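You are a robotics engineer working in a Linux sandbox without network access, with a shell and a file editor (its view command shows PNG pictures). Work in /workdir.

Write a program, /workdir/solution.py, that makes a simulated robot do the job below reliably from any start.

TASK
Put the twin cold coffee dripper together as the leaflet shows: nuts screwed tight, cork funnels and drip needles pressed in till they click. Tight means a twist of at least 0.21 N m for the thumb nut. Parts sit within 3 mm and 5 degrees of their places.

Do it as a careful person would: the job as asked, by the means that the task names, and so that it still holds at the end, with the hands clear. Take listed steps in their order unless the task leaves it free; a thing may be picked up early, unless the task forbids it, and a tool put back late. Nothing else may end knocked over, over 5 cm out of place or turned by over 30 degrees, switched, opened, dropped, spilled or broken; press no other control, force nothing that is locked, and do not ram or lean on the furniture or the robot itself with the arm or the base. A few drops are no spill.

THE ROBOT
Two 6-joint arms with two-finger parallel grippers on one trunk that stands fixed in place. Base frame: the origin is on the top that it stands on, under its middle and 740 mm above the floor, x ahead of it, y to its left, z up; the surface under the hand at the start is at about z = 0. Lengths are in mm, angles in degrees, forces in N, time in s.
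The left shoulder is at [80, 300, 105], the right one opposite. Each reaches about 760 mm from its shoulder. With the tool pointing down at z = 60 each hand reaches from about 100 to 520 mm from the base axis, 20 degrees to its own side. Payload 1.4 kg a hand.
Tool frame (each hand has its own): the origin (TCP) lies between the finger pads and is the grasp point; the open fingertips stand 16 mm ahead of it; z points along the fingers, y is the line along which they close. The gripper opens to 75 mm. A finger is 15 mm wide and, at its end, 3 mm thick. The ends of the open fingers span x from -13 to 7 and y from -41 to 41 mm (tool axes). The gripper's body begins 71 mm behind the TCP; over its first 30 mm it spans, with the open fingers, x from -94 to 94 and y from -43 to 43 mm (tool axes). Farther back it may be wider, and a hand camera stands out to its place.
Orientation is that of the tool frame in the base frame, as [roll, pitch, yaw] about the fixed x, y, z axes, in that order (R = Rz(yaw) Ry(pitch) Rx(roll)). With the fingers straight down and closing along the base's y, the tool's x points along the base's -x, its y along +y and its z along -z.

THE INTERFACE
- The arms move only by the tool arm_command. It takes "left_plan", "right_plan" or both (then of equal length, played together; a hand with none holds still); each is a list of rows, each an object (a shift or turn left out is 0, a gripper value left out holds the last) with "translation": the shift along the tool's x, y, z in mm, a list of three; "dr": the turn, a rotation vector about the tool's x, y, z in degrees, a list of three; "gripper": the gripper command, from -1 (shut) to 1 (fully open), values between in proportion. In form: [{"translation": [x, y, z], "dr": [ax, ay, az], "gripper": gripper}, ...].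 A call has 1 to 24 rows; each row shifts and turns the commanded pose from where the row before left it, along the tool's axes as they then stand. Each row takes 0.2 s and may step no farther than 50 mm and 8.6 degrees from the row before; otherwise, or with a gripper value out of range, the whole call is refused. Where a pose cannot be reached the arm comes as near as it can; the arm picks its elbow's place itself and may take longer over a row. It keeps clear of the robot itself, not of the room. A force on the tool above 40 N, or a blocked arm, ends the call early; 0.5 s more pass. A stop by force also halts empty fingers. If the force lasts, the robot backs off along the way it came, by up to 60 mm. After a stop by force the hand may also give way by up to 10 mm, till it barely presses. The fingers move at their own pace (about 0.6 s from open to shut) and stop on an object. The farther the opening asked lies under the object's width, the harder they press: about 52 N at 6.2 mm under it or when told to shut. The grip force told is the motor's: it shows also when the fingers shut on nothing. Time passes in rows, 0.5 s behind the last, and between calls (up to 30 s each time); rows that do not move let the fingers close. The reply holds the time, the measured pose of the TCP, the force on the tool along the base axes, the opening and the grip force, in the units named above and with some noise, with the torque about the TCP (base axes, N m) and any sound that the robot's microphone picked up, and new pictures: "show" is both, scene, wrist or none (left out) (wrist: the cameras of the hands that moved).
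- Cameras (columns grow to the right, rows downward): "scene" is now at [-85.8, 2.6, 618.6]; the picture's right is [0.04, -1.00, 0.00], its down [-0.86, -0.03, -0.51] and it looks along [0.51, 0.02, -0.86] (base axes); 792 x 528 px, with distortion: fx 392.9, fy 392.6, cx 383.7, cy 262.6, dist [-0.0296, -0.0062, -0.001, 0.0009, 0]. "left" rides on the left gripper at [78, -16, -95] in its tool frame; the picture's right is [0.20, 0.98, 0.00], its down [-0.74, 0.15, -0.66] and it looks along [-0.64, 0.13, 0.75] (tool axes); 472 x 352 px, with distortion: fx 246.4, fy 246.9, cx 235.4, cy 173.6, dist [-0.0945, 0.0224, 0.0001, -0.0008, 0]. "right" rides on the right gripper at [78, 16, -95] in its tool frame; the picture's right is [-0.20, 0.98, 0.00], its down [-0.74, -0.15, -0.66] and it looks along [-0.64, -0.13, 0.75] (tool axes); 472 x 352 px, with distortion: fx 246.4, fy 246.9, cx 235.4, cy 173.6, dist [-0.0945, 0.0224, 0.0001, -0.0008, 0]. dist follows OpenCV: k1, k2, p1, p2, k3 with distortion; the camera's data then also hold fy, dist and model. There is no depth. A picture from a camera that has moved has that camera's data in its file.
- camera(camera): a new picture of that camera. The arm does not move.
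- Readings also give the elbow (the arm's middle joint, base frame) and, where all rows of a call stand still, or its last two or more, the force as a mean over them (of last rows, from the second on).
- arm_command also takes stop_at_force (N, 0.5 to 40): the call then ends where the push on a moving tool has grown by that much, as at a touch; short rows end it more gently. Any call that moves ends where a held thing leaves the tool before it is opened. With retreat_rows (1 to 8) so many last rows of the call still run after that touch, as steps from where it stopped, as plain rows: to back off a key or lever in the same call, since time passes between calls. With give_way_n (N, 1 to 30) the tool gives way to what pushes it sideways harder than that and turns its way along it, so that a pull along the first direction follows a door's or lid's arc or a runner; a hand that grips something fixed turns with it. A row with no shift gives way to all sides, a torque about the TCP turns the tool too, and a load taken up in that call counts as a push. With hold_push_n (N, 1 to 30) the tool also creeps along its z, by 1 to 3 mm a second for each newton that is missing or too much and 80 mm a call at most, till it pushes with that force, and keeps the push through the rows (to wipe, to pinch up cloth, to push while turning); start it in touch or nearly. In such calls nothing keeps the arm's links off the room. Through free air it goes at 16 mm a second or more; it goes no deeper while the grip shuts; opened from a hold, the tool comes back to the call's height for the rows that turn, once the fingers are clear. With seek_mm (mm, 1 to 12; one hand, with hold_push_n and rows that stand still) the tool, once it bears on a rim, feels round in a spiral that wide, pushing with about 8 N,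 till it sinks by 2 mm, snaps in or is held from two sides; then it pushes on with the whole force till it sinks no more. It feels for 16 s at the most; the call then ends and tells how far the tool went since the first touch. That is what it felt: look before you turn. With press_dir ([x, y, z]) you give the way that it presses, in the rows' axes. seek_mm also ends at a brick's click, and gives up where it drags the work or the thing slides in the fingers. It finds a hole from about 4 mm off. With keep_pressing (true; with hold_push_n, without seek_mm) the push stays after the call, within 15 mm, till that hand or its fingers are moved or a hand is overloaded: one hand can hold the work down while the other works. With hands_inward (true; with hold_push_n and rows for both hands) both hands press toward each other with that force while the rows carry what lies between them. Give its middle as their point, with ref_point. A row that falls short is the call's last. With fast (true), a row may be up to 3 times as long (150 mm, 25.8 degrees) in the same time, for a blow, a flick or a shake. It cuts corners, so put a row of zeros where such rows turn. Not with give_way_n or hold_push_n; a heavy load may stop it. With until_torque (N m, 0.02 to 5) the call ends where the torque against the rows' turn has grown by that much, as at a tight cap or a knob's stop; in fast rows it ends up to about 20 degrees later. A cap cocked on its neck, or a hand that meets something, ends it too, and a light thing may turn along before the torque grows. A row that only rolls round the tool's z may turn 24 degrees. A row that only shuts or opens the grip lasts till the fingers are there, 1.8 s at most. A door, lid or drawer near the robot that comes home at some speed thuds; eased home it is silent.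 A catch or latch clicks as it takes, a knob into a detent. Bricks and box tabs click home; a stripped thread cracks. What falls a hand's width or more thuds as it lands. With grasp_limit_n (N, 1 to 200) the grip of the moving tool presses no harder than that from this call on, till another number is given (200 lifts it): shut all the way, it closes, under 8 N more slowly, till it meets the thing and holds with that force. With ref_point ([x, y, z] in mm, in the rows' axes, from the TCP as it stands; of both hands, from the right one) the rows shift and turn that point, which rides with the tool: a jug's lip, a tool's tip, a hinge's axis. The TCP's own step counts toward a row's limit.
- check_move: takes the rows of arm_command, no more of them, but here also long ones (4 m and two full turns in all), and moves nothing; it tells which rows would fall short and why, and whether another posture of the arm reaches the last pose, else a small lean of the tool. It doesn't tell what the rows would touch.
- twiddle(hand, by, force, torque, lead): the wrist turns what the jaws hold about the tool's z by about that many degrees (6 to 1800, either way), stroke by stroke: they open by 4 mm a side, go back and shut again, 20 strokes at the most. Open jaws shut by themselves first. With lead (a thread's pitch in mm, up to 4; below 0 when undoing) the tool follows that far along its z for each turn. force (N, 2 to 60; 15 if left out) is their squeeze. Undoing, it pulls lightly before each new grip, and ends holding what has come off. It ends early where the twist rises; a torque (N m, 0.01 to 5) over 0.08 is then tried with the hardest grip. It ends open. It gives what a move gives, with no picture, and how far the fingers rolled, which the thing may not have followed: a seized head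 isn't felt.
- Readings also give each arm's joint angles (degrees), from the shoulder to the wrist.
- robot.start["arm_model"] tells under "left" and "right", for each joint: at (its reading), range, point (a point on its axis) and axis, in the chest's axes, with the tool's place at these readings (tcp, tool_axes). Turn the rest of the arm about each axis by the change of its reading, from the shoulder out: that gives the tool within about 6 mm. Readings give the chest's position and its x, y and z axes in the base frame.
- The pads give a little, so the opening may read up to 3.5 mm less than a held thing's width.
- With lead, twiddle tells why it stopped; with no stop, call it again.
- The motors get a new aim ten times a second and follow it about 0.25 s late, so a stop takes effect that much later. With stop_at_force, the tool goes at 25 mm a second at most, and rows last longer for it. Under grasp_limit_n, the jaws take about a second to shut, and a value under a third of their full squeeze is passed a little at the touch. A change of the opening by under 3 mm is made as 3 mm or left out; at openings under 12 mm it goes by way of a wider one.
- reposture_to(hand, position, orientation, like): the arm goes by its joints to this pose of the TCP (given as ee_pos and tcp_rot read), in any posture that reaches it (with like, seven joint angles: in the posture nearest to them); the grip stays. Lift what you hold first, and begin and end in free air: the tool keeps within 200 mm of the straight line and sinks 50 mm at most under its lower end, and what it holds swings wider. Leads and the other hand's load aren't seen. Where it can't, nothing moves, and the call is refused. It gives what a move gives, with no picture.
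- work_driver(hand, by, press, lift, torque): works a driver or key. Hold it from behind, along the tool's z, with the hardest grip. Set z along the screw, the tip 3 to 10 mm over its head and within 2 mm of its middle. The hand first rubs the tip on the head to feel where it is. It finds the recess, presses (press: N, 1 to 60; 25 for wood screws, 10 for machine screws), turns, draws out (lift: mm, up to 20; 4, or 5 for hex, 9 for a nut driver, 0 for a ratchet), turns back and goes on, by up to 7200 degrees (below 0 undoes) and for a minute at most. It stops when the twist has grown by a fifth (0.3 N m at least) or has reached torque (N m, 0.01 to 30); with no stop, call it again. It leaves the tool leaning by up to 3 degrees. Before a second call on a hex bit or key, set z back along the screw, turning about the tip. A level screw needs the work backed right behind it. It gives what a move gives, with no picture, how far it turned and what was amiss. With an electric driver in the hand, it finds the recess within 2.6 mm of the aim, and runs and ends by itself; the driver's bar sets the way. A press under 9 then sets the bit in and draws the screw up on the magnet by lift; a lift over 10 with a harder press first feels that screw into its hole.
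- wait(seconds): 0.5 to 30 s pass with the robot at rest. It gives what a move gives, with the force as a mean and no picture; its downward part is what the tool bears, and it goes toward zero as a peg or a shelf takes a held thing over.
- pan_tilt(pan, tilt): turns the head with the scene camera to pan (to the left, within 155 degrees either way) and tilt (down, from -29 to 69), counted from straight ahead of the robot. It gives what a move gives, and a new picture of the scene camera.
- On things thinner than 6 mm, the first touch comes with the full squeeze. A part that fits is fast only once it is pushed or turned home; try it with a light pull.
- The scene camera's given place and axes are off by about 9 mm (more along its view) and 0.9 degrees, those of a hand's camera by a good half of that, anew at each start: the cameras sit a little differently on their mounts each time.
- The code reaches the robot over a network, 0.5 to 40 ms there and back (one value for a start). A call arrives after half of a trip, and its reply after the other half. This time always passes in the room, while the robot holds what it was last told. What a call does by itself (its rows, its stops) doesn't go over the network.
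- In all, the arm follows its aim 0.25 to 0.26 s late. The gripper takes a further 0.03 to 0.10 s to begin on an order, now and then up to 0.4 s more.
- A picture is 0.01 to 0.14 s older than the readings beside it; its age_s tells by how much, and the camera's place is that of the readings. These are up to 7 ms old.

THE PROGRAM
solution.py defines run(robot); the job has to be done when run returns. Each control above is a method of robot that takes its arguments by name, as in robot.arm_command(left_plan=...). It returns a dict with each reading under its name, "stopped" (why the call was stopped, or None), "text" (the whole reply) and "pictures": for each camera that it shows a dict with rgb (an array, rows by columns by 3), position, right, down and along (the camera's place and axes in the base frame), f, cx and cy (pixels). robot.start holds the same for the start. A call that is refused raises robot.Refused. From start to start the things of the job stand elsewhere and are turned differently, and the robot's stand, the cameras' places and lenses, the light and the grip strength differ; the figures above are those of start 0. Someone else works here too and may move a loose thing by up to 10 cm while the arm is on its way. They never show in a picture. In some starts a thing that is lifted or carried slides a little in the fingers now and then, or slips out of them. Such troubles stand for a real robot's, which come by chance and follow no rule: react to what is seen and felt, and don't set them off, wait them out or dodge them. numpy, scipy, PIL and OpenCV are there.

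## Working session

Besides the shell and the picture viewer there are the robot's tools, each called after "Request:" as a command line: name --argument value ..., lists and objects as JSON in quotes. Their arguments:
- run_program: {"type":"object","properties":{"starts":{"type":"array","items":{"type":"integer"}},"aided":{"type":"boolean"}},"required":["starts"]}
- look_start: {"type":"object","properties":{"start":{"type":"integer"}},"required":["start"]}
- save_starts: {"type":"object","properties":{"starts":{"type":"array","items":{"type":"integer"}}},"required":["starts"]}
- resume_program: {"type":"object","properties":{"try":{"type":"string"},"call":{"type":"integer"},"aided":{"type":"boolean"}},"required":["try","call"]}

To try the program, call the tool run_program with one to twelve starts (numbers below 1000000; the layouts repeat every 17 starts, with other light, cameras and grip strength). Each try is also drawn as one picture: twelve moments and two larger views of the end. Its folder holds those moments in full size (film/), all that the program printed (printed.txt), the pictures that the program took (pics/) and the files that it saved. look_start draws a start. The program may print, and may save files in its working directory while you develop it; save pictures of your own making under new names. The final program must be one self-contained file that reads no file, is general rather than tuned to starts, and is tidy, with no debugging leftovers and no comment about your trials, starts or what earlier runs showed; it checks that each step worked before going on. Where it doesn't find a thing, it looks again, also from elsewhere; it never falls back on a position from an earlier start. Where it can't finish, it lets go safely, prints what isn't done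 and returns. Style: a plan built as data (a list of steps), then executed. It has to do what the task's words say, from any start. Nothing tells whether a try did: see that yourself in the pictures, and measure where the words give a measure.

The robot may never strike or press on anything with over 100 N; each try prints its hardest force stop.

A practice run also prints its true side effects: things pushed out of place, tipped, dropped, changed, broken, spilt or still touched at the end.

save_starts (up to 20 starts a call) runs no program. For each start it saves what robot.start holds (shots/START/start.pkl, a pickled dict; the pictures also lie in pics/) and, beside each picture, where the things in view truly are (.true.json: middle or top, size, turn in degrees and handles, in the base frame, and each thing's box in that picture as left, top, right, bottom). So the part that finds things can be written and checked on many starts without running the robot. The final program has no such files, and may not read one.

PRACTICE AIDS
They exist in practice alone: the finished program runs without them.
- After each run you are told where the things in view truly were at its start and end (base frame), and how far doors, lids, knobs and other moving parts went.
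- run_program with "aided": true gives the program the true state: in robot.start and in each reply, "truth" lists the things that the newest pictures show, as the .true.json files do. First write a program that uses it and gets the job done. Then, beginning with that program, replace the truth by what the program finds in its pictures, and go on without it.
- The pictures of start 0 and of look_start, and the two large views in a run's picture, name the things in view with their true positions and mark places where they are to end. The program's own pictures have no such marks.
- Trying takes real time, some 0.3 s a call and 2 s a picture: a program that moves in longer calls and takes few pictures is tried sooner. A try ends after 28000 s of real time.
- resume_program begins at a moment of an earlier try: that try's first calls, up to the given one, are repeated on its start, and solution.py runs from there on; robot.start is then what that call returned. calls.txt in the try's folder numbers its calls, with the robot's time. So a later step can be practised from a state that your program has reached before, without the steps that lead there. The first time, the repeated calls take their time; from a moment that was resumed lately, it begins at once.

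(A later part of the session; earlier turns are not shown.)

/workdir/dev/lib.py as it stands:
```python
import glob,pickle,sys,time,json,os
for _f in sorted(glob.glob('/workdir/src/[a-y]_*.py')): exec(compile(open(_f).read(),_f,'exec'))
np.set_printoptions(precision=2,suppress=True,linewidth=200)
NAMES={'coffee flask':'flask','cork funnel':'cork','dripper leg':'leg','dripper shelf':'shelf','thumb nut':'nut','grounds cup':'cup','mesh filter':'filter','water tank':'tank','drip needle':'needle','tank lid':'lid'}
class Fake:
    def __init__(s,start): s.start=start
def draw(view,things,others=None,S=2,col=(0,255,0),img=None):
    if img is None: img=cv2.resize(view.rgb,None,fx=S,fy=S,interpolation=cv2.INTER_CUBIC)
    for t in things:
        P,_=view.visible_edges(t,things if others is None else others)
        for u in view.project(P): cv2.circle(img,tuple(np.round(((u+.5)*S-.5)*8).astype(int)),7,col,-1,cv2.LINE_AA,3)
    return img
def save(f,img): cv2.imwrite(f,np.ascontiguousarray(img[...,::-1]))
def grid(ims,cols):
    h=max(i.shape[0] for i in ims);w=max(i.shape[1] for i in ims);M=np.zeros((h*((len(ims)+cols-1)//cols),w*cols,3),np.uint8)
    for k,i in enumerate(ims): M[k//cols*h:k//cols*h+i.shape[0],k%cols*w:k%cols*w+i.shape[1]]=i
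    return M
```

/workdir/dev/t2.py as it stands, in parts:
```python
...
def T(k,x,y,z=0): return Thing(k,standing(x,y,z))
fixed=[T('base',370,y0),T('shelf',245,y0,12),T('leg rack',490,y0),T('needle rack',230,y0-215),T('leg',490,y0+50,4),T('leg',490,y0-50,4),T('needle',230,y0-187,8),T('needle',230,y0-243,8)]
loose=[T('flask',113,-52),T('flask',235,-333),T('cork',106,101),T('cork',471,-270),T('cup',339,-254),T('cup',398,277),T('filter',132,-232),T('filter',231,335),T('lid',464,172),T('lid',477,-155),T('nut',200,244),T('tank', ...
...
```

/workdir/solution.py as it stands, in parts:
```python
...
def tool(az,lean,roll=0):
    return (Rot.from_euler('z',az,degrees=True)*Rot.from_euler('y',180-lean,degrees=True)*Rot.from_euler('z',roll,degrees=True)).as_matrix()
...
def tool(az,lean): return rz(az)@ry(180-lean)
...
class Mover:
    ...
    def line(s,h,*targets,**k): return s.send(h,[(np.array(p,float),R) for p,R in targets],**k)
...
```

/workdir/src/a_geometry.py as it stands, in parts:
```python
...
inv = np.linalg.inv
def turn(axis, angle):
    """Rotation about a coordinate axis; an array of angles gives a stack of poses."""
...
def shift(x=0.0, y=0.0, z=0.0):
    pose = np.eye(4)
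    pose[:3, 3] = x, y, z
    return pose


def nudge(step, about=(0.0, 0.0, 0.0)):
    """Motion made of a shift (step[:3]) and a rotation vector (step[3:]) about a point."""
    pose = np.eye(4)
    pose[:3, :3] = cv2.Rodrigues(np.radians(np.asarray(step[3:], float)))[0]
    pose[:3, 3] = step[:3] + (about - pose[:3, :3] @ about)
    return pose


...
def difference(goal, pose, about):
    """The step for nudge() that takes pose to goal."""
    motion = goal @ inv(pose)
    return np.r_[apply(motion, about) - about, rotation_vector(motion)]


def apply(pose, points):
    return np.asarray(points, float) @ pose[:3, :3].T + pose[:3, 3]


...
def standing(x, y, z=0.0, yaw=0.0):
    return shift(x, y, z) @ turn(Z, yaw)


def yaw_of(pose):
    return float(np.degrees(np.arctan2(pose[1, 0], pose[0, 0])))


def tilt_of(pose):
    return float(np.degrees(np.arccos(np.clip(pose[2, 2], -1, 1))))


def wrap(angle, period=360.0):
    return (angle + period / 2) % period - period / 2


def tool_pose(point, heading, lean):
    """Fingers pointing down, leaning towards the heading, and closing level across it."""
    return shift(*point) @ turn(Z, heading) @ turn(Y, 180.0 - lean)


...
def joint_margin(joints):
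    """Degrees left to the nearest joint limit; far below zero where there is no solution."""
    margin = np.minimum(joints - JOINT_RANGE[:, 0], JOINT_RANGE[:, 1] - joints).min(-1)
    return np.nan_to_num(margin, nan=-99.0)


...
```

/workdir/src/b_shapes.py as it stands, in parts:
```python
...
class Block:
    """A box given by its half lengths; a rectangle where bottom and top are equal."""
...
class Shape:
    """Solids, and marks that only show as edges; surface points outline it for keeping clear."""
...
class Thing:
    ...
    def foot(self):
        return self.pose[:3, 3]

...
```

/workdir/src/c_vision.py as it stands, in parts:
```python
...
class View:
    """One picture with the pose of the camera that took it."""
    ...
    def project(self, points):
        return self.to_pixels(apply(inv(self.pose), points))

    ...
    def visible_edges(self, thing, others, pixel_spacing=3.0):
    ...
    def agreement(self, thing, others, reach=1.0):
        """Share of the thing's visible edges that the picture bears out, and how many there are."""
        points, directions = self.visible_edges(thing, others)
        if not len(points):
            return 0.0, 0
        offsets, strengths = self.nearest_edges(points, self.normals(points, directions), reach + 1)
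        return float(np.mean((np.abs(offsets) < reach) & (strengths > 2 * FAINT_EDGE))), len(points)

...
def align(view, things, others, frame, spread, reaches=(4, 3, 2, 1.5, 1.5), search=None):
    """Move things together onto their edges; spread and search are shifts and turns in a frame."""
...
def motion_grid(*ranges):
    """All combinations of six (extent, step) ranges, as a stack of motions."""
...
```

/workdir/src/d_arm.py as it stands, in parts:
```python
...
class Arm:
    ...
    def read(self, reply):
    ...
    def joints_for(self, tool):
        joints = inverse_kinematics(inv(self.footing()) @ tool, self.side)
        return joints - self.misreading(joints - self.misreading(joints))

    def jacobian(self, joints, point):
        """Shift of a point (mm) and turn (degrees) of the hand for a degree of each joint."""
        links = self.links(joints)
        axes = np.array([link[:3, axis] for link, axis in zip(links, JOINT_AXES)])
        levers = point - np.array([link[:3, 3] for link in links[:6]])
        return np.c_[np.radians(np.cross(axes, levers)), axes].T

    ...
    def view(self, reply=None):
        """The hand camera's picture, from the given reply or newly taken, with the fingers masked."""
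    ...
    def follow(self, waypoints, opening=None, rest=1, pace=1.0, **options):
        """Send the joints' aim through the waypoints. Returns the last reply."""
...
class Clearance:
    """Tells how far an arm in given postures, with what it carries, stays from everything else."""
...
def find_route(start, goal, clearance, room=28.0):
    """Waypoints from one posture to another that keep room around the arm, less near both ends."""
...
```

```bash
cd /workdir; python3 - <<'EOF'
exec(open('/workdir/dev/lib.py').read())
c=pickle.load(open('dev/cal0b.pkl','rb'))
m0=CAMERA_MOUNT
c['left']=(np.array([-0.36,-0.24,0,-2.19,-2.15,0.56,-11.96,-4.39,-4.01,-0.19,-0.48,-0.13,-0.02,-0.21,0.14,0.05]),nudge(np.array([3.,1.94,-3.51,0.15,0.26,0.08]),m0[:3,3])@m0)
pickle.dump(c,open('dev/cal0c.pkl','wb'))
EOF
cat > dev/build.py <<'EOF'
import glob,sys
out=''.join(open(f).read() for f in sorted(glob.glob('/workdir/src/[a-y]_*.py')))
out+=''.join('\n\n'+open(f).read() for f in sys.argv[1:]) if sys.argv[1:] else open('/workdir/src/z_main.py').read()
open('/workdir/solution.py','w').write(out);compile(out,'solution.py','exec');print(len(out.split('\n')),'lines')
EOF
cat > dev/harness.py <<'EOF'
import pickle,time,sys,os,traceback
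np.set_printoptions(precision=2,suppress=True,linewidth=200)
NAMES={'coffee flask':'flask','cork funnel':'cork','dripper leg':'leg','dripper shelf':'shelf','thumb nut':'nut','grounds cup':'cup','mesh filter':'filter','water tank':'tank','drip needle':'needle','tank lid':'lid'}
class Log:
    def __init__(s,r): s.r=r; s.log=[('start',{},r.start)]; s.start=r.start; s.Refused=r.Refused; s.f=open('log.txt','w'); s.n=0
    def __getattr__(s,n):
        def f(**k):
            t=time.time();o=getattr(s.r,n)(**k); s.log.append((n,k,o)); s.n+=1
            h='left' if 'left_plan' in k or k.get('hand')=='left' or k.get('camera')=='left' else 'right'
            extra={a:b for a,b in o.items() if not a.startswith(('left_','right_','chest','head','text','truth','pictures','clock','left joints','right joints')) and b is not None}
            s.say(f"  #{s.n} {n} {h} t={o.get('clock')} real={time.time()-t:.1f} rows={len(k.get(h+'_plan',[]))} F={o.get(h+'_contact_force')} M={o.get(h+'_moment')} w={o.get(h+'_grip_width')} {extra or ''}")
            return o
        return f
    def say(s,*a): print(*a,file=s.f,flush=True)
    def save(s): pickle.dump(s.log,open('log.pkl','wb'))
def draw(view,things,others=None,S=2,col=(0,255,0),img=None):
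    if img is None: img=cv2.resize(view.rgb,None,fx=S,fy=S,interpolation=cv2.INTER_CUBIC)
    for t in things:
        P,_=view.visible_edges(t,things if others is None else others,5)
        for u in view.project(P): cv2.circle(img,tuple(np.round(((u+.5)*S-.5)*8).astype(int)),7,col,-1,cv2.LINE_AA,3)
    return img
def save(f,img): cv2.imwrite(f,np.ascontiguousarray(img[...,::-1]))
def truth_near(o,kind,p):
    c=[t for t in o.get('truth',[]) if NAMES[t['name']]==kind]
    if not c: return None
    t=min(c,key=lambda t:norm(np.array(t['centre'])-p));return t['centre'],t['foot_top_z'],t['yaw'],t['tilt']
EOF
cat > dev/exp_lib.py <<'EOF'
GRASP={ # height of pad point, pad point along tool z, width, opening, lift
 'flask':(60,4,54,75,30),'cork':(12,10,56,75,25),'leg':(104,4,16,40,32),'shelf':(5,10,58,75,25),'nut':(11,10,26,46,25),
 'cup':(56,4,54,75,30),'filter':(54,9,12,34,25),'tank':(80,4,56,75,25),'needle':(81,9,12,34,30),'lid':(13,10,56,75,25)}
def grasp_pose(kind,pose,heading,lean):
    h,z,*_=GRASP[kind]
    return tool_pose(apply(pose,[0,0,h]),heading,lean)@shift(1.5,0,-z)
def up(T,d): return shift(z=d)@T
class Job:
    def __init__(s,r):
        s.r=r;s.arms={h:Arm(r,h) for h in SIDES};s.k=0
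    def world0(s):
        cal=pickle.load(open('/workdir/dev/cal0c.pkl','rb'))
        for h,a in s.arms.items(): a.errors,a.mount=cal[h]
        y0=-30
        def T(k,x,y,z=0): return Thing(k,standing(x,y,z))
        s.base=T('base',370,y0)
        s.things=[s.base,T('shelf',245,y0,12),T('leg rack',490,y0),T('needle rack',230,y0-215),T('leg',490,y0+50,4),T('leg',490,y0-50,4),T('needle',230,y0-187,8),T('needle',230,y0-243,8),
          T('flask',113,-52),T('flask',235,-333),T('cork',106,101),T('cork',471,-270),T('cup',339,-254),T('cup',398,277),T('filter',132,-232),T('filter',231,335),T('lid',464,172),T('lid',477,-155),T('nut',200,244),T('nut',312,228),T('tank',506,275),T('tank',653,-326)]
        s.extra=[Thing('board',standing(600,y0),Shape([Block(35,195,0,320)])),Thing('stand',standing(430,y0+425),Shape([Block(55,55,0,200)]))]
    def dump(s,name):
        d=dict(things=[(t.kind,t.pose) for t in s.things],arms={h:(a.errors,a.mount,a.aim,a.grip,s.things.index(a.load) if a.load else None) for h,a in s.arms.items()})
        pickle.dump(d,open(f'state_{name}.pkl','wb'));s.r.say('CHECKPOINT',name,'after call',s.r.n)
    def restore(s,f):
        s.world0();d=pickle.load(open(f,'rb'))
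        for t,(k,p) in zip(s.things,d['things']): t.pose=p
        for h,a in s.arms.items():
            a.errors,a.mount,a.aim,a.grip,i=d['arms'][h];a.load=None if i is None else s.things[i]
    def find(s,kind,x,y): return min([t for t in s.things if t.kind==kind],key=lambda t:norm(t.foot[:2]-[x,y]))
    def clear(s,a,opening=None,mates=(),skip=()):
        return Clearance(a,[t for t in s.things+s.extra if t not in skip],a.opening if opening is None else opening,a.load,a.grip,mates)
    def go(s,a,q,**k):
        t=time.time();way=find_route(a.aim,q,s.clear(a,max(a.opening,k.get('opening') or 0)));s.r.say('route',len(way),round(time.time()-t,1))
        w=[]
        for x in way: w+=[x,x]
        return a.follow(w[:-1],**k)
    def park(s,a): s.go(a,np.r_[120*a.side,10,70,70,0,0])
    def snap(s,v,things,name):
        s.k+=1;save(f'v{s.k:02d}_{name}.png',draw(v,things,s.things))
    def choose(s,t,goal,entry,mates,leans,hands=('left','right'),heads=None,heads2=None):
        best=[]
        h,z,w,opening,lift=GRASP[t.kind]
        for hn in hands:
            a=s.arms[hn]
            for lean in leans:
                res=[]
                for pose,hs,rise,carry in ((t.pose,heads,max(lift,t.shape.height-h+35),False),(goal,heads2,entry+12,True)):
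                    hs=np.arange(-180,180,10.) if hs is None else np.array(hs,float)
                    T=np.array([[up(grasp_pose(t.kind,pose,x,lean),d) for d in (0,rise/2,rise)] for x in hs]);q=a.joints_for(T)
                    c=Clearance(a,[x for x in s.things+s.extra if x is not t],opening if not carry else w+14)(q.reshape(-1,6)).reshape(-1,3)
                    m=joint_margin(q).min(1);sc=np.minimum(m,8)+np.minimum(c[:,1:].min(1),15)+2*np.minimum(c[:,0],6)-.04*np.abs(q[:,0,4])-.03*np.abs(q[:,0,5])-100*(m<2.5)-100*(c.min(1)<1)
                    i=np.nan_to_num(sc,nan=-999).argmax();res.append((sc[i],hs[i],round(m[i],1),c[i].round(1)))
                best.append((np.nan_to_num(res[0][0]+res[1][0]-.1*abs(lean-10),nan=-999),hn,lean,res))
        b=max(best,key=lambda b:b[0]);s.r.say('choice',b)
        assert b[0]>-50
        return s.arms[b[1]],b[2],b[3][0][1],b[3][1][1]
    def settle(s,a,T,point,tol=.7,n=8):
        goal=a.joints_for(T);local=apply(inv(T),point);errs=[]
        for i in range(n):
            err=apply(a.tool(),local)-point;errs.append(err.round(1).tolist())
            if norm(err[:2])<tol and abs(err[2])<2*tol: break
            J=a.jacobian(a.joints,point);W=np.array([1,1,.7,.6,.6,.6])[:,None]
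            d=difference(T,a.tool(),point+err);dq=np.linalg.solve((J*W).T@(J*W)+.3*np.eye(6),(J*W).T@(d*W[:,0]))
            lead=a.aim-a.joints-a.sag
            want=np.where(np.abs(dq)>.06,np.sign(dq)*JOINT_FRICTION*.8,0)
            same=(np.sign(lead)==np.sign(dq))&(np.abs(dq)>.06)
            lead=np.where(same,np.sign(dq)*np.maximum(np.abs(lead),np.abs(want)),want)
            a.follow([a.joints+a.sag+lead+dq*.8],rest=0)
        s.r.say('settle',errs,'rot',difference(T,a.tool(),point)[3:],'lead',a.aim-a.joints)
    def pick(s,a,t,heading,lean):
        h,z,w,opening,lift=GRASP[t.kind];rise=max(lift,t.shape.height-h+35);a.sag=np.zeros(6)
        v=a.view(s.go(a,a.joints_for(up(grasp_pose(t.kind,t.pose,heading,lean),rise)),opening=opening,rest=2,show='wrist'))
        p0=t.pose;x,sd=align(v,[t],s.things,t.pose,[6,6,1.5,0,0,2 if t.kind in('leg','shelf') else 0],search=motion_grid((6,1),(6,1),0,0,0,0))
        s.r.say('look',t.kind,x,sd,v.agreement(t,s.things),t.foot,truth_near(a.reply,t.kind,t.foot));s.snap(v,[t],'look')
        T=grasp_pose(t.kind,t.pose,heading+(x[5] if t.kind in('leg','shelf') else 0),lean)
        a.follow([a.joints_for(up(T,rise)),*a.line(up(T,rise),up(T,4))],pace=.4)
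        s.settle(a,T,T[:3,3],1.2,5)
        a.follow([a.aim],opening=0,rest=4)
        a.load,a.grip=t,inv(a.tool())@t.pose;a.grip[1,3]-=apply(a.grip,[0,0,h])[1]
        s.r.say('gripped',a.opening,a.reply[a.name+'_gripper_force'])
        T=a.tool();a.follow(a.line(T,up(T,lift+3)),pace=.3)
    def measure(s,a,v,refs,name='hover'):
        t=a.load;h=GRASP[t.kind][0];fr=a.tool()@shift(-1.5,0,GRASP[t.kind][1])
        x,sd=align(v,[t],s.things,fr,[3,.7,3,.5,3,.5]);a.grip=inv(a.tool())@t.pose
        s.r.say('inhand',x,sd,v.agreement(t,s.things),'centre',apply(t.pose,[0,0,t.shape.height/2]),'tilt',round(tilt_of(t.pose),1),truth_near(a.reply,t.kind,t.foot))
        old=[r.pose for r in refs];fr=shift(*t.foot)
        x,sd=align(v,refs,s.things,fr,[2,2,2,.5,.5,.5]);s.r.say('refs',x,sd,[np.round(v.agreement(r,s.things),2).tolist() for r in refs]);s.snap(v,refs+[t],name)
        for r,p in zip(refs,old): r.pose=p
        return fr@nudge(x)@inv(fr)
    def hover(s,a,goal,entry,heading,refs,gap=12):
        t=a.load
        if t.kind not in('leg','shelf'): goal=goal@turn(Z,heading-yaw_of(goal@inv(a.grip)@turn(Z,-90)@turn(Z,180))+90);goal=goal@turn(Z,wrap(heading-(yaw_of(goal@inv(a.grip)@turn(Z,90))-90)))
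        v=a.view(s.go(a,a.joints_for(up(goal,entry+gap)@inv(a.grip)),rest=2,show='wrist',pace=.7))
        M=s.measure(a,v,refs)
        return M@goal
    def where(s,a,goal): return difference(a.load.pose,goal,a.load.foot)
    def release(s,a,goal,rise=45):
        t=a.load;a.load=None;w=GRASP[t.kind][2]
        a.follow([a.joints],rest=0)
        a.follow([a.aim],opening=min(75,w+16),rest=3);t.pose=goal;T=a.tool()
        qs=a.line(T,up(T,rise));qs=qs[joint_margin(qs)>1]
        v=a.view(a.follow(qs,pace=.3,rest=2,show='wrist'));s.snap(v,[t],'done');s.r.say('released',t.kind,goal[:3,3],truth_near(a.reply,t.kind,t.foot))
def run(robot):
    r=Log(robot);j=Job(r)
    try: experiment(r,j)
    except Exception: r.say(traceback.format_exc());print('CRASH')
    r.save()
EOF
cat > dev/e1.py <<'EOF'
def descend(r,j,a,goal,entry,over=3):
    G=lambda d:up(goal,d)@inv(a.grip)
    a.follow(a.line(a.tool(),G(entry+4)),pace=.3,rest=0)
    j.settle(a,G(entry+3),up(goal,entry+3)[:3,3])
    bias=a.aim-a.joints_for(G(entry+3));q=a.line(G(entry+3),G(-over),2);dq=q[-1]-q[0]
    bias=np.where(np.abs(dq)>.3,np.sign(dq)*JOINT_FRICTION,bias)
    a.follow(q+bias,pace=.3);r.say('descended',j.where(a,goal))
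    return bias
def experiment(r,j):
    j.world0();L,R=j.arms['left'],j.arms['right']
    j.park(L);j.park(R)
    for xy,y in (((113,-52),50),((235,-333),-50)):
        t=j.find('flask',*xy);goal=j.base.pose@shift(0,y,20)
        a,lean,h1,h2=j.choose(t,goal,4,[j.base],[0,10,20,30,40])
        j.pick(a,t,h1,lean);g=j.hover(a,goal,4,h2,[j.base]);descend(r,j,a,g,4,5);j.release(a,goal);j.park(a)
    j.dump('flasks')
    t=j.find('cork',471,-270);fl=j.find('flask',370,-80);goal=fl.pose@shift(0,0,72-7.6)
    a,lean,h1,h2=j.choose(t,goal,7.6,[fl],[10,20,30,40])
    j.pick(a,t,h1,lean);g=j.hover(a,goal,7.6,h2,[j.base,fl]);j.dump('corkhover');bias=descend(r,j,a,g,7.6,0)
    for d in range(3,36,4):
        a.follow([a.joints_for(up(g,-d)@inv(a.grip))+bias]);r.say('press',d,j.where(a,g))
    a.follow([a.joints_for(up(g,0)@inv(a.grip))+bias]);r.say('relax',j.where(a,g))
    j.release(a,goal);j.park(a);r.camera(camera='scene');j.dump('cork1')
EOF
python3 dev/build.py dev/harness.py dev/exp_lib.py dev/e1.py
python3 - <<'EOF'
exec(open('/workdir/dev/lib.py').read())
import vis if False else None
EOF
python3 - <<'EOF'
exec(open('/workdir/dev/lib.py').read())
d=pickle.load(open('/workdir/shots/0/start.pkl','rb'))
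v=View(d['pictures']['scene']);v.pose=nudge(np.array([-6,-8.6,5.5,0,0,.8]),v.eye)@v.pose
for uv in [(248,294),(268,242)]:
    ray=v.pose[:3,:3]@np.r_[(np.array(uv)-v.centre)/v.focal,1];print(v.eye+ray*(10-v.eye[2])/ray[2])
EOF
```

```text
894 lines
[199.76 244.43  10.  ]
[309.31 231.47  10.  ]  File "<stdin>", line 2
    import vis if False else None
               ^^
SyntaxError: invalid syntax
```

```bash
cd /workdir; python3 - <<'EOF'
s=open('src/a_geometry.py').read()
s=s.replace('''def tilt_of(pose)''','''def heading_of(tool):
    return float(np.degrees(np.arctan2(-tool[0, 1], tool[1, 1])))


def tilt_of(pose)''')
open('src/a_geometry.py','w').write(s)
s=open('dev/exp_lib.py').read()
i=s.index("        if t.kind not in('leg','shelf'): goal=goal@turn");k=s.index("\n",i)
s=s[:i]+"        goal=goal@turn(Z,wrap(heading-heading_of(goal@inv(a.grip))) if t.kind not in('leg','shelf') else 180*round((heading-heading_of(goal@inv(a.grip)))/180))"+s[k:]
s=s.replace("T('nut',312,228)","T('nut',309,231)")
open('dev/exp_lib.py','w').write(s)
EOF
python3 dev/build.py dev/harness.py dev/exp_lib.py dev/e1.py
```

```text
898 lines
```

Request:
run_program --starts '[0]' --aided true

```text
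start 0: the program ran to its end; ended at 131 s after 72 calls; force stops 0; side effects: none; picture: runs/010_start0/film.png
truly, at the start (base frame, mm): dripper shelf middle [245.0, -30.0, 17.0], turned -90.0 degrees; dripper leg middle [490.0, 20.0, 76.0], turned -90.0 degrees; coffee flask middle [113.0, -52.0, 36.0], turned -65.0 degrees; grounds cup middle [398.0, 277.0, 34.0], turned -13.0 degrees; mesh filter middle [231.0, 335.0, 30.0], turned 12.0 degrees; water tank middle [506.0, 275.0, 48.0], turned -175.0 degrees; tank lid middle [464.0, 172.0, 8.0], turned 104.0 degrees; dripper leg middle [490.0, -80.0, 76.0], turned -90.0 degrees; coffee flask middle [235.0, -333.0, 36.0], turned -85.0 degrees; grounds cup middle [339.0, -254.0, 34.0], turned -24.0 degrees; mesh filter middle [132.0, -232.0, 30.0], turned -8.0 degrees; water tank middle [653.0, -326.0, 48.0], turned -99.0 degrees; tank lid middle [477.0, -155.0, 8.0], turned -170.0 degrees; cork funnel middle [106.0, 101.0, 8.0], turned 166.0 degrees; thumb nut middle [200.0, 244.0, 8.0], turned -12.0 degrees; drip needle middle [230.0, -217.0, 52.0], turned 90.0 degrees
truly, at the end (base frame, mm): dripper shelf middle [245.0, -30.0, 17.0], turned -90.0 degrees; dripper leg middle [490.0, 20.0, 76.0], turned -90.0 degrees; coffee flask middle [370.0, 19.0, 55.0], turned -95.0 degrees; grounds cup middle [398.0, 277.0, 34.0], turned -13.0 degrees; mesh filter middle [231.0, 335.0, 30.0], turned 12.0 degrees; water tank middle [506.0, 275.0, 48.0], turned -175.0 degrees; tank lid middle [464.0, 172.0, 8.0], turned 104.0 degrees; dripper leg middle [490.0, -80.0, 76.0], turned -90.0 degrees; coffee flask middle [370.0, -81.0, 55.0], turned -26.0 degrees; grounds cup middle [339.0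, -254.0, 34.0], turned -24.0 degrees; mesh filter middle [132.0, -232.0, 30.0], turned -8.0 degrees; water tank middle [653.0, -326.0, 48.0], turned -99.0 degrees; tank lid middle [477.0, -155.0, 8.0], turned -170.0 degrees; cork funnel middle [106.0, 101.0, 8.0], turned 166.0 degrees; thumb nut middle [200.0, 244.0, 8.0], turned -12.0 degrees; drip needle middle [230.0, -217.0, 52.0], turned 90.0 degrees
```

```bash
cd /workdir; cat $(ls -d runs/* | tail -1)/log.txt | cut -c1-330
```

```text
route 3 0.1
  #1 arm_command left t=5.4 real=5.0 rows=24 F=[0.5, -2.2, -1.1] M=[0.03, -0.03, -0.05] w=75.0 
  #2 arm_command left t=6.4 real=2.0 rows=2 F=[1.1, -2.6, -2.7] M=[0.01, -0.01, -0.03] w=75.0 
route 1 0.0
  #3 arm_command right t=10.9 real=4.8 rows=20 F=[-1.3, -2.5, 1.1] M=[-0.02, -0.07, -0.03] w=75.0 
choice (np.float64(69.88755083480194), 'right', 10, [(np.float64(34.90906484645016), np.float64(70.0), np.float64(26.1), array([46.5, 59.1, 59.1])), (np.float64(34.97848598835179), np.float64(40.0), np.float64(14.4), array([35.2, 38.6, 42. ]))])
route 2 0.1
  #4 arm_command right t=17.1 real=6.2 rows=24 F=[1.5, 0.8, 1.9] M=[0.02, 0.05, 0.01] w=75.0 
  #5 arm_command right t=20.4 real=5.8 rows=14 F=[0.8, -1.0, 0.9] M=[0.01, 0.01, 0.08] w=75.0 
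look flask [-0.61  0.36 -1.09 -0.    0.   -0.  ] [0.16 0.24 0.39 0.   0.   0.  ] (0.6945812807881774, 203) [112.39 -51.64  -1.09] ([113.0, -52.0, 36.0], [0.0, 72.0], -65.0, 0)
  #6 arm_command right t=22.7 real=2.4 rows=8 F=[0.7, -0.3, 0.7] M=[-0.02, 0.0, 0.02] w=75.0 
  #7 arm_command right t=23.5 real=1.7 rows=1 F=[-0.6, -2.3, -0.1] M=[0.01, -0.02, 0.01] w=75.0 
  #8 arm_command right t=24.3 real=0.8 rows=1 F=[-0.7, -0.1, -0.3] M=[0.0, 0.06, -0.02] w=75.0 
settle [[1.5, 1.1, 7.7], [-1.2, -0.4, 0.6], [0.3, -0.4, -0.0]] rot [ 0.6  -0.01  0.14] lead [-0.08 -0.19  0.46 -0.6   0.25 -0.3 ]
  #9 arm_command right t=26.0 real=2.6 rows=5 F=[-0.5, 1.5, 0.2] M=[-0.04, 0.0, -0.01] w=53.5 
gripped 53.5 51.1
  #10 arm_command right t=27.8 real=2.8 rows=6 F=[0.1, 1.4, -2.8] M=[0.03, -0.05, -0.01] w=53.5 
route 2 0.0
  #11 arm_command right t=31.7 real=9.5 rows=17 F=[-3.6, -3.6, -2.4] M=[0.05, -0.03, -0.01] w=53.5 
inhand [-1.43 -0.64  0.64  0.13 -0.55 -0.03] [0.19 0.14 0.27 0.2  0.16 0.49] (0.7840909090909091, 176) centre [370.9   20.42  73.21] tilt 0.9 ([369.0, 20.0, 76.0], [40.0, 113.0], -95.0, 1)
refs [ 0.62 -0.4  -2.86  0.18 -0.75 -0.16] [0.11 0.16 0.18 0.15 0.19 0.1 ] [[0.95, 308.0]]
  #12 arm_command right t=32.8 real=1.7 rows=2 F=[4.9, 6.1, 1.0] M=[-0.07, 0.02, -0.01] w=53.5 
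  #13 arm_command right t=33.5 real=2.4 rows=1 F=[0.4, -0.6, -3.1] M=[0.0, 0.02, 0.02] w=53.5 
  #14 arm_command right t=34.3 real=1.2 rows=1 F=[6.4, 5.5, 1.5] M=[-0.05, 0.05, 0.02] w=53.5 
  #15 arm_command right t=35.0 real=1.3 rows=1 F=[-0.5, -1.3, -2.6] M=[0.01, 0.02, -0.04] w=53.5 
  #16 arm_command right t=35.8 real=1.3 rows=1 F=[3.5, 3.3, 0.0] M=[0.02, 0.05, 0.02] w=53.5 
  #17 arm_command right t=36.5 real=1.2 rows=1 F=[2.0, 3.2, -1.2] M=[-0.01, 0.0, -0.06] w=53.5 
  #18 arm_command right t=37.3 real=1.2 rows=1 F=[2.8, 2.8, 0.7] M=[0.02, -0.02, 0.0] w=53.5 
  #19 arm_command right t=38.0 real=1.2 rows=1 F=[-1.6, -1.2, -2.2] M=[-0.01, 0.0, -0.01] w=53.5 
  #20 arm_command right t=38.8 real=2.3 rows=1 F=[2.2, 3.3, -0.3] M=[-0.04, 0.06, -0.01] w=53.5 
settle [[-1.3, -1.0, -1.2], [1.6, 0.5, -0.9], [-2.2, -0.9, -1.8], [1.0, 0.1, -1.8], [-2.0, -0.8, -1.6], [1.6, 0.8, -1.4], [-0.9, -0.5, -1.9], [-0.5, -0.9, -1.6]] rot [-0.01  0.27 -0.13] lead [-0.1  -0.9  -0.43 -0.01 -0.21  0.03]
  #21 arm_command right t=40.9 real=3.6 rows=8 F=[4.0, 3.7, 2.4] M=[-0.09, 0.07, 0.03] w=53.5 
descended [ 1.11  0.05 -0.33  0.43 -0.54  0.06]
  #22 arm_command right t=41.6 real=1.3 rows=1 F=[-0.9, -0.3, -0.6] M=[0.0, -0.02, -0.02] w=53.5 
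  #23 arm_command right t=43.2 real=2.0 rows=4 F=[-1.5, -1.1, -0.4] M=[-0.02, -0.04, 0.03] w=69.5 
  #24 arm_command right t=45.3 real=4.4 rows=8 F=[-3.8, -3.4, -1.8] M=[0.03, -0.01, -0.03] w=69.5 
released flask [370.  20.  20.] ([370.0, 19.0, 55.0], [19.0, 91.0], -95.0, 0)
route 2 0.1
  #25 arm_command right t=50.8 real=5.1 rows=24 F=[2.1, -4.5, 3.1] M=[0.05, 0.06, 0.03] w=69.5 
  #26 arm_command right t=53.4 real=3.5 rows=10 F=[-0.7, -0.7, 1.1] M=[-0.04, 0.04, 0.01] w=69.5 
choice (np.float64(69.52855480540444), 'right', 10, [(np.float64(34.54515610502024), np.float64(-30.0), np.float64(21.1), array([15.1, 18.8, 24. ])), (np.float64(34.9833987003842), np.float64(30.0), np.float64(24.3), array([29.7, 31.9, 34.4]))])
route 1 0.0
  #27 arm_command right t=59.0 real=6.8 rows=21 F=[2.1, -1.5, 1.2] M=[0.04, 0.06, -0.01] w=74.5 
look flask [ 2.86 -0.46 -0.59 -0.   -0.    0.  ] [0.25 0.17 0.37 0.   0.   0.  ] (0.7889447236180904, 199) [ 237.86 -333.46   -0.59] ([235.0, -333.0, 36.0], [0.0, 72.0], -85.0, 0)
  #28 arm_command right t=61.2 real=2.9 rows=8 F=[0.6, -0.5, 1.8] M=[0.02, 0.04, 0.01] w=74.5 
  #29 arm_command right t=62.0 real=0.9 rows=1 F=[-1.6, 0.2, 1.4] M=[-0.01, 0.0, -0.02] w=74.5 
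  #30 arm_command right t=62.7 real=0.9 rows=1 F=[0.6, 0.0, -0.9] M=[-0.02, 0.05, -0.04] w=74.5 
settle [[-1.0, 0.9, 6.2], [-1.9, -0.4, -0.9], [0.0, 1.1, -0.7]] rot [-0.47  0.02 -0.24] lead [ 0.26 -0.02 -0.39 -0.22  0.02  0.33]
  #31 arm_command right t=64.6 real=3.1 rows=5 F=[0.3, -0.1, 0.3] M=[0.01, 0.05, -0.02] w=52.9 
gripped 52.9 52.3
  #32 arm_command right t=66.4 real=4.0 rows=6 F=[0.7, 1.0, -1.8] M=[-0.04, -0.04, -0.02] w=52.9 
route 3 0.1
  #33 arm_command right t=71.2 real=10.0 rows=21 F=[-3.5, -1.8, -2.7] M=[-0.03, -0.04, 0.0] w=52.9 
inhand [-0.1  -0.38 -0.7   0.1  -0.88 -0.01] [0.21 0.14 0.28 0.2  0.17 0.49] (0.8588235294117647, 170) centre [367.99 -84.09  72.48] tilt 0.3 ([366.0, -85.0, 75.0], [39.0, 111.0], -25.0, 0)
refs [ 1.18 -0.28 -1.64  0.19 -0.77 -0.15] [0.11 0.13 0.23 0.11 0.2  0.06] [[0.89, 387.0]]
  #34 arm_command right t=72.3 real=2.4 rows=2 F=[0.2, -0.4, 0.7] M=[-0.03, -0.03, 0.0] w=52.9 
  #35 arm_command right t=73.0 real=1.5 rows=1 F=[-1.0, -0.6, 0.4] M=[-0.03, 0.0, 0.01] w=52.9 
  #36 arm_command right t=73.8 real=1.4 rows=1 F=[-2.0, -0.7, -1.4] M=[0.02, -0.01, 0.0] w=52.9 
  #37 arm_command right t=74.5 real=1.3 rows=1 F=[-3.1, -2.8, -2.2] M=[-0.03, -0.03, 0.0] w=52.9 
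  #38 arm_command right t=75.3 real=1.5 rows=1 F=[-0.2, -0.4, -0.1] M=[0.01, -0.01, -0.02] w=52.9 
  #39 arm_command right t=76.0 real=1.5 rows=1 F=[1.2, 0.3, -0.6] M=[-0.01, -0.02, 0.02] w=52.9 
  #40 arm_command right t=76.8 real=1.4 rows=1 F=[2.2, 1.5, -1.1] M=[-0.02, 0.05, 0.03] w=52.9 
  #41 arm_command right t=77.5 real=2.4 rows=1 F=[3.0, 2.3, 0.3] M=[-0.05, 0.01, 0.03] w=52.9 
settle [[-0.2, -1.1, 4.7], [-1.1, 0.1, -0.9], [-0.1, -1.3, -0.6], [-1.1, 0.2, 0.5], [2.5, 0.6, 0.5], [-2.7, -1.1, -1.7], [0.1, -1.3, -0.4], [-0.5, 0.2, -0.3]] rot [ 0.04  0.08 -0.02] lead [ 0.02 -0.08 -0.33 -0.07 -0.41 -0.1 ]
  #42 arm_command right t=79.5 real=3.5 rows=7 F=[3.4, 1.2, 2.9] M=[-0.1, 0.12, 0.01] w=52.9 
descended [-0.2   1.52 -0.97  0.29 -0.21  0.05]
  #43 arm_command right t=80.2 real=1.4 rows=1 F=[2.3, 1.9, 0.3] M=[0.0, 0.03, 0.03] w=52.9 
  #44 arm_command right t=81.7 real=1.6 rows=4 F=[2.2, 0.7, 1.1] M=[-0.03, 0.02, 0.06] w=69.9 
  #45 arm_command right t=83.9 real=2.9 rows=8 F=[-1.3, -0.9, -1.2] M=[0.03, -0.04, 0.01] w=69.9 
released flask [370. -80.  20.] ([370.0, -81.0, 55.0], [19.0, 91.0], -26.0, 0)
route 2 0.1
  #46 arm_command right t=89.4 real=6.0 rows=24 F=[-0.6, -0.5, 0.0] M=[0.02, -0.03, 0.0] w=69.9 
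  #47 arm_command right t=90.9 real=2.4 rows=5 F=[-1.1, -0.9, 0.5] M=[0.04, 0.0, -0.03] w=69.9 
CHECKPOINT flasks after call 47
choice (np.float64(62.41644522571649), 'right', 10, [(np.float64(31.705750727666697), np.float64(0.0), np.float64(29.9), array([ 4.4, 20.2, 20.2])), (np.float64(30.71069449804979), np.float64(30.0), np.float64(18.4), array([ 8.5, 10.7, 18.4]))])
route 1 0.0
  #48 arm_command right t=96.8 real=6.3 rows=24 F=[0.6, -0.5, 2.2] M=[0.0, 0.01, -0.02] w=75.0 
look cork [ 0.58  1.56 -0.64  0.   -0.    0.  ] [0.23 0.1  0.37 0.   0.   0.  ] (0.9774436090225563, 133) [ 471.58 -268.44   -0.64] ([106.0, 101.0, 8.0], [0.0, 16.0], 166.0, 0)
  #49 arm_command right t=98.8 real=2.4 rows=7 F=[-0.1, 0.2, 0.8] M=[0.03, 0.04, 0.01] w=75.0 
  #50 arm_command right t=99.6 real=0.8 rows=1 F=[-0.6, -0.3, 1.1] M=[-0.01, 0.02, 0.0] w=75.0 
settle [[1.6, -0.7, 10.8], [0.4, 0.5, 1.9]] rot [ 0.04 -0.34  0.04] lead [ 0.09  0.48  0.75 -0.69  0.12 -0.39]
  #51 arm_command right t=101.3 real=2.4 rows=5 F=[-0.3, -0.6, 0.6] M=[0.05, -0.01, 0.03] w=54.6 
gripped 54.6 52.0
  #52 arm_command right t=102.9 real=2.4 rows=5 F=[-0.2, -0.4, -1.1] M=[0.0, -0.05, -0.02] w=54.6 
route 3 0.0
  #53 arm_command right t=107.1 real=9.0 rows=18 F=[-2.9, -2.6, -0.9] M=[0.02, -0.03, 0.02] w=54.6 
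inhand [-0.45 -0.14 -0.02  0.07 -0.43 -0.01] [0.36 0.13 0.51 0.33 0.4  0.5 ] (0.8709677419354839, 124) centre [366.48 -84.21 113.07] tilt 0.7 ([106.0, 101.0, 8.0], [0.0, 16.0], 166.0, 0)
refs [-0.13  0.18 -1.57  0.36 -0.46  0.06] [0.16 0.11 0.18 0.06 0.11 0.05] [[0.87, 355.0], [0.87, 104.0]]
CHECKPOINT corkhover after call 53
  #54 arm_command right t=108.1 real=1.7 rows=2 F=[0.1, 0.3, 1.0] M=[-0.05, 0.05, -0.01] w=54.6 
  #55 arm_command right t=108.9 real=1.3 rows=1 F=[0.6, -0.9, 0.7] M=[-0.04, 0.04, 0.02] w=54.6 
settle [[-0.4, -2.9, 5.7], [-0.3, -0.1, -1.1]] rot [-0.32  0.05 -0.03] lead [ 0.33  1.06 -0.41  0.03 -0.06  0.16]
  #56 arm_command right t=110.8 real=4.3 rows=7 F=[2.6, 0.9, 5.3] M=[-0.07, 0.08, 0.03] w=54.6 
descended [ 0.    0.88  0.76  0.31 -0.05  0.13]
  #57 arm_command right t=111.8 real=1.8 rows=2 F=[3.7, 2.0, 6.8] M=[-0.08, 0.14, 0.02] w=54.6 
press 3 [ 0.03  0.99  0.55  0.37 -0.13  0.13]
  #58 arm_command right t=112.7 real=1.9 rows=2 F=[1.4, 0.7, 6.5] M=[-0.09, 0.09, 0.05] w=54.6 
press 7 [ 0.02  0.86  0.25  0.61 -0.45  0.14]
  #59 arm_command right t=113.7 real=2.0 rows=2 F=[2.3, 0.5, 9.2] M=[-0.12, 0.16, 0.05] w=54.6 
press 11 [ 0.25  1.28 -0.06  0.66 -0.53  0.14]
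  #60 arm_command right t=114.6 real=1.9 rows=2 F=[2.6, 0.9, 10.8] M=[-0.15, 0.18, 0.03] w=54.6 
press 15 [ 0.31  1.41 -0.26  0.78 -0.69  0.14]
  #61 arm_command right t=115.5 real=1.8 rows=2 F=[1.5, 2.1, 13.5] M=[-0.11, 0.17, 0.06] w=54.6 
press 19 [ 0.22  1.58 -0.66  1.01 -1.01  0.15]
  #62 arm_command right t=116.5 real=3.0 rows=2 F=[1.2, 0.0, 13.0] M=[-0.09, 0.21, 0.02] w=54.6 
press 23 [ 0.33  1.66 -0.96  1.25 -1.34  0.16]
  #63 arm_command right t=117.4 real=2.2 rows=2 F=[0.9, 0.0, 15.5] M=[-0.17, 0.28, 0.0] w=54.6 
press 27 [ 0.41  1.72 -1.16  1.43 -1.58  0.16]
  #64 arm_command right t=118.4 real=2.1 rows=2 F=[0.7, -0.7, 17.2] M=[-0.2, 0.24, 0.06] w=54.6 
press 31 [ 0.45  1.76 -1.16  1.58 -1.96  0.15]
  #65 arm_command right t=119.3 real=2.0 rows=2 F=[0.1, -1.1, 17.7] M=[-0.3, 0.14, 0.06] w=54.8 {'heard': 'snap'}
press 35 [ 0.97  1.72 -2.25  1.72 -2.47  0.22]
  #66 arm_command right t=120.3 real=1.8 rows=2 F=[-5.5, -3.5, -0.7] M=[0.02, -0.1, 0.02] w=54.6 
relax [ 2.67  2.24 -0.06  0.54 -0.86  0.09]
  #67 arm_command right t=121.0 real=1.4 rows=1 F=[0.9, 0.8, 0.4] M=[-0.01, -0.03, -0.02] w=54.6 
  #68 arm_command right t=122.5 real=1.6 rows=4 F=[-0.1, -0.8, 0.2] M=[-0.03, -0.01, 0.04] w=71.6 
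  #69 arm_command right t=124.7 real=4.1 rows=8 F=[-3.5, -2.9, -2.1] M=[0.05, -0.03, 0.01] w=71.6 
released cork [370.  -80.   84.4] ([106.0, 101.0, 8.0], [0.0, 16.0], 166.0, 0)
route 1 0.0
  #70 arm_command right t=130.1 real=5.3 rows=24 F=[-2.2, -4.5, 4.4] M=[0.05, -0.02, 0.03] w=71.6 
  #71 arm_command right t=131.1 real=1.8 rows=2 F=[0.1, 0.6, -1.6] M=[-0.05, 0.0, 0.06] w=71.6 
  #72 camera right t=None real=1.7 rows=0 F=None M=None w=None {'taken': ''}
CHECKPOINT cork1 after call 72
```

```bash
cd /workdir; cat > solution.py <<'EOF'
import time,os
def run(robot):
    t=time.time()
    robot.wait(seconds=30)
    print('start',time.strftime('%X',time.gmtime(t)),'took',round(time.time()-t,1),os.cpu_count(),os.getpid())
EOF
```

```text
(no output)
```

Request:
run_program --starts '[0,0,0,0,0,0]' --aided true

```text
start 0: the program ran to its end; ended at 31 s after 1 calls; force stops 0; side effects: none; picture: runs/011_start0/film.png
truly, at the start (base frame, mm): dripper shelf middle [245.0, -30.0, 17.0], turned -90.0 degrees; dripper leg middle [490.0, 20.0, 76.0], turned -90.0 degrees; coffee flask middle [113.0, -52.0, 36.0], turned -65.0 degrees; grounds cup middle [398.0, 277.0, 34.0], turned -13.0 degrees; mesh filter middle [231.0, 335.0, 30.0], turned 12.0 degrees; water tank middle [506.0, 275.0, 48.0], turned -175.0 degrees; tank lid middle [464.0, 172.0, 8.0], turned 104.0 degrees; dripper leg middle [490.0, -80.0, 76.0], turned -90.0 degrees; coffee flask middle [235.0, -333.0, 36.0], turned -85.0 degrees; grounds cup middle [339.0, -254.0, 34.0], turned -24.0 degrees; mesh filter middle [132.0, -232.0, 30.0], turned -8.0 degrees; water tank middle [653.0, -326.0, 48.0], turned -99.0 degrees; tank lid middle [477.0, -155.0, 8.0],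 turned -170.0 degrees; cork funnel middle [106.0, 101.0, 8.0], turned 166.0 degrees; thumb nut middle [200.0, 244.0, 8.0], turned -12.0 degrees; drip needle middle [230.0, -217.0, 52.0], turned 90.0 degrees
truly, at the end (base frame, mm): dripper shelf middle [245.0, -30.0, 17.0], turned -90.0 degrees; dripper leg middle [490.0, 20.0, 76.0], turned -90.0 degrees; coffee flask middle [113.0, -52.0, 36.0], turned -65.0 degrees; grounds cup middle [398.0, 277.0, 34.0], turned -13.0 degrees; mesh filter middle [231.0, 335.0, 30.0], turned 12.0 degrees; water tank middle [506.0, 275.0, 48.0], turned -175.0 degrees; tank lid middle [464.0, 172.0, 8.0], turned 104.0 degrees; dripper leg middle [490.0, -80.0, 76.0], turned -90.0 degrees; coffee flask middle [235.0, -333.0, 36.0], turned -85.0 degrees; grounds cup middle [339.0, -254.0, 34.0], turned -24.0 degrees; mesh filter middle [132.0, -232.0, 30.0], turned -8.0 degrees; water tank middle [653.0, -326.0, 48.0], turned -99.0 degrees; tank lid middle [477.0, -155.0, 8.0], turned -170.0 degrees; cork funnel middle [106.0, 101.0, 8.0], turned 166.0 degrees; thumb nut middle [200.0, 244.0, 8.0], turned -12.0 degrees; drip needle middle [230.0, -217.0, 52.0], turned 90.0 degrees
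start 11:48:31 took 23.7 2 2113
```

```bash
cd /workdir; ls runs
```

```text
002_start0
003_start0
004_start0
005_start0
006_start0
007_start0
008_start0
009_start0
010_start0
011_start0
```

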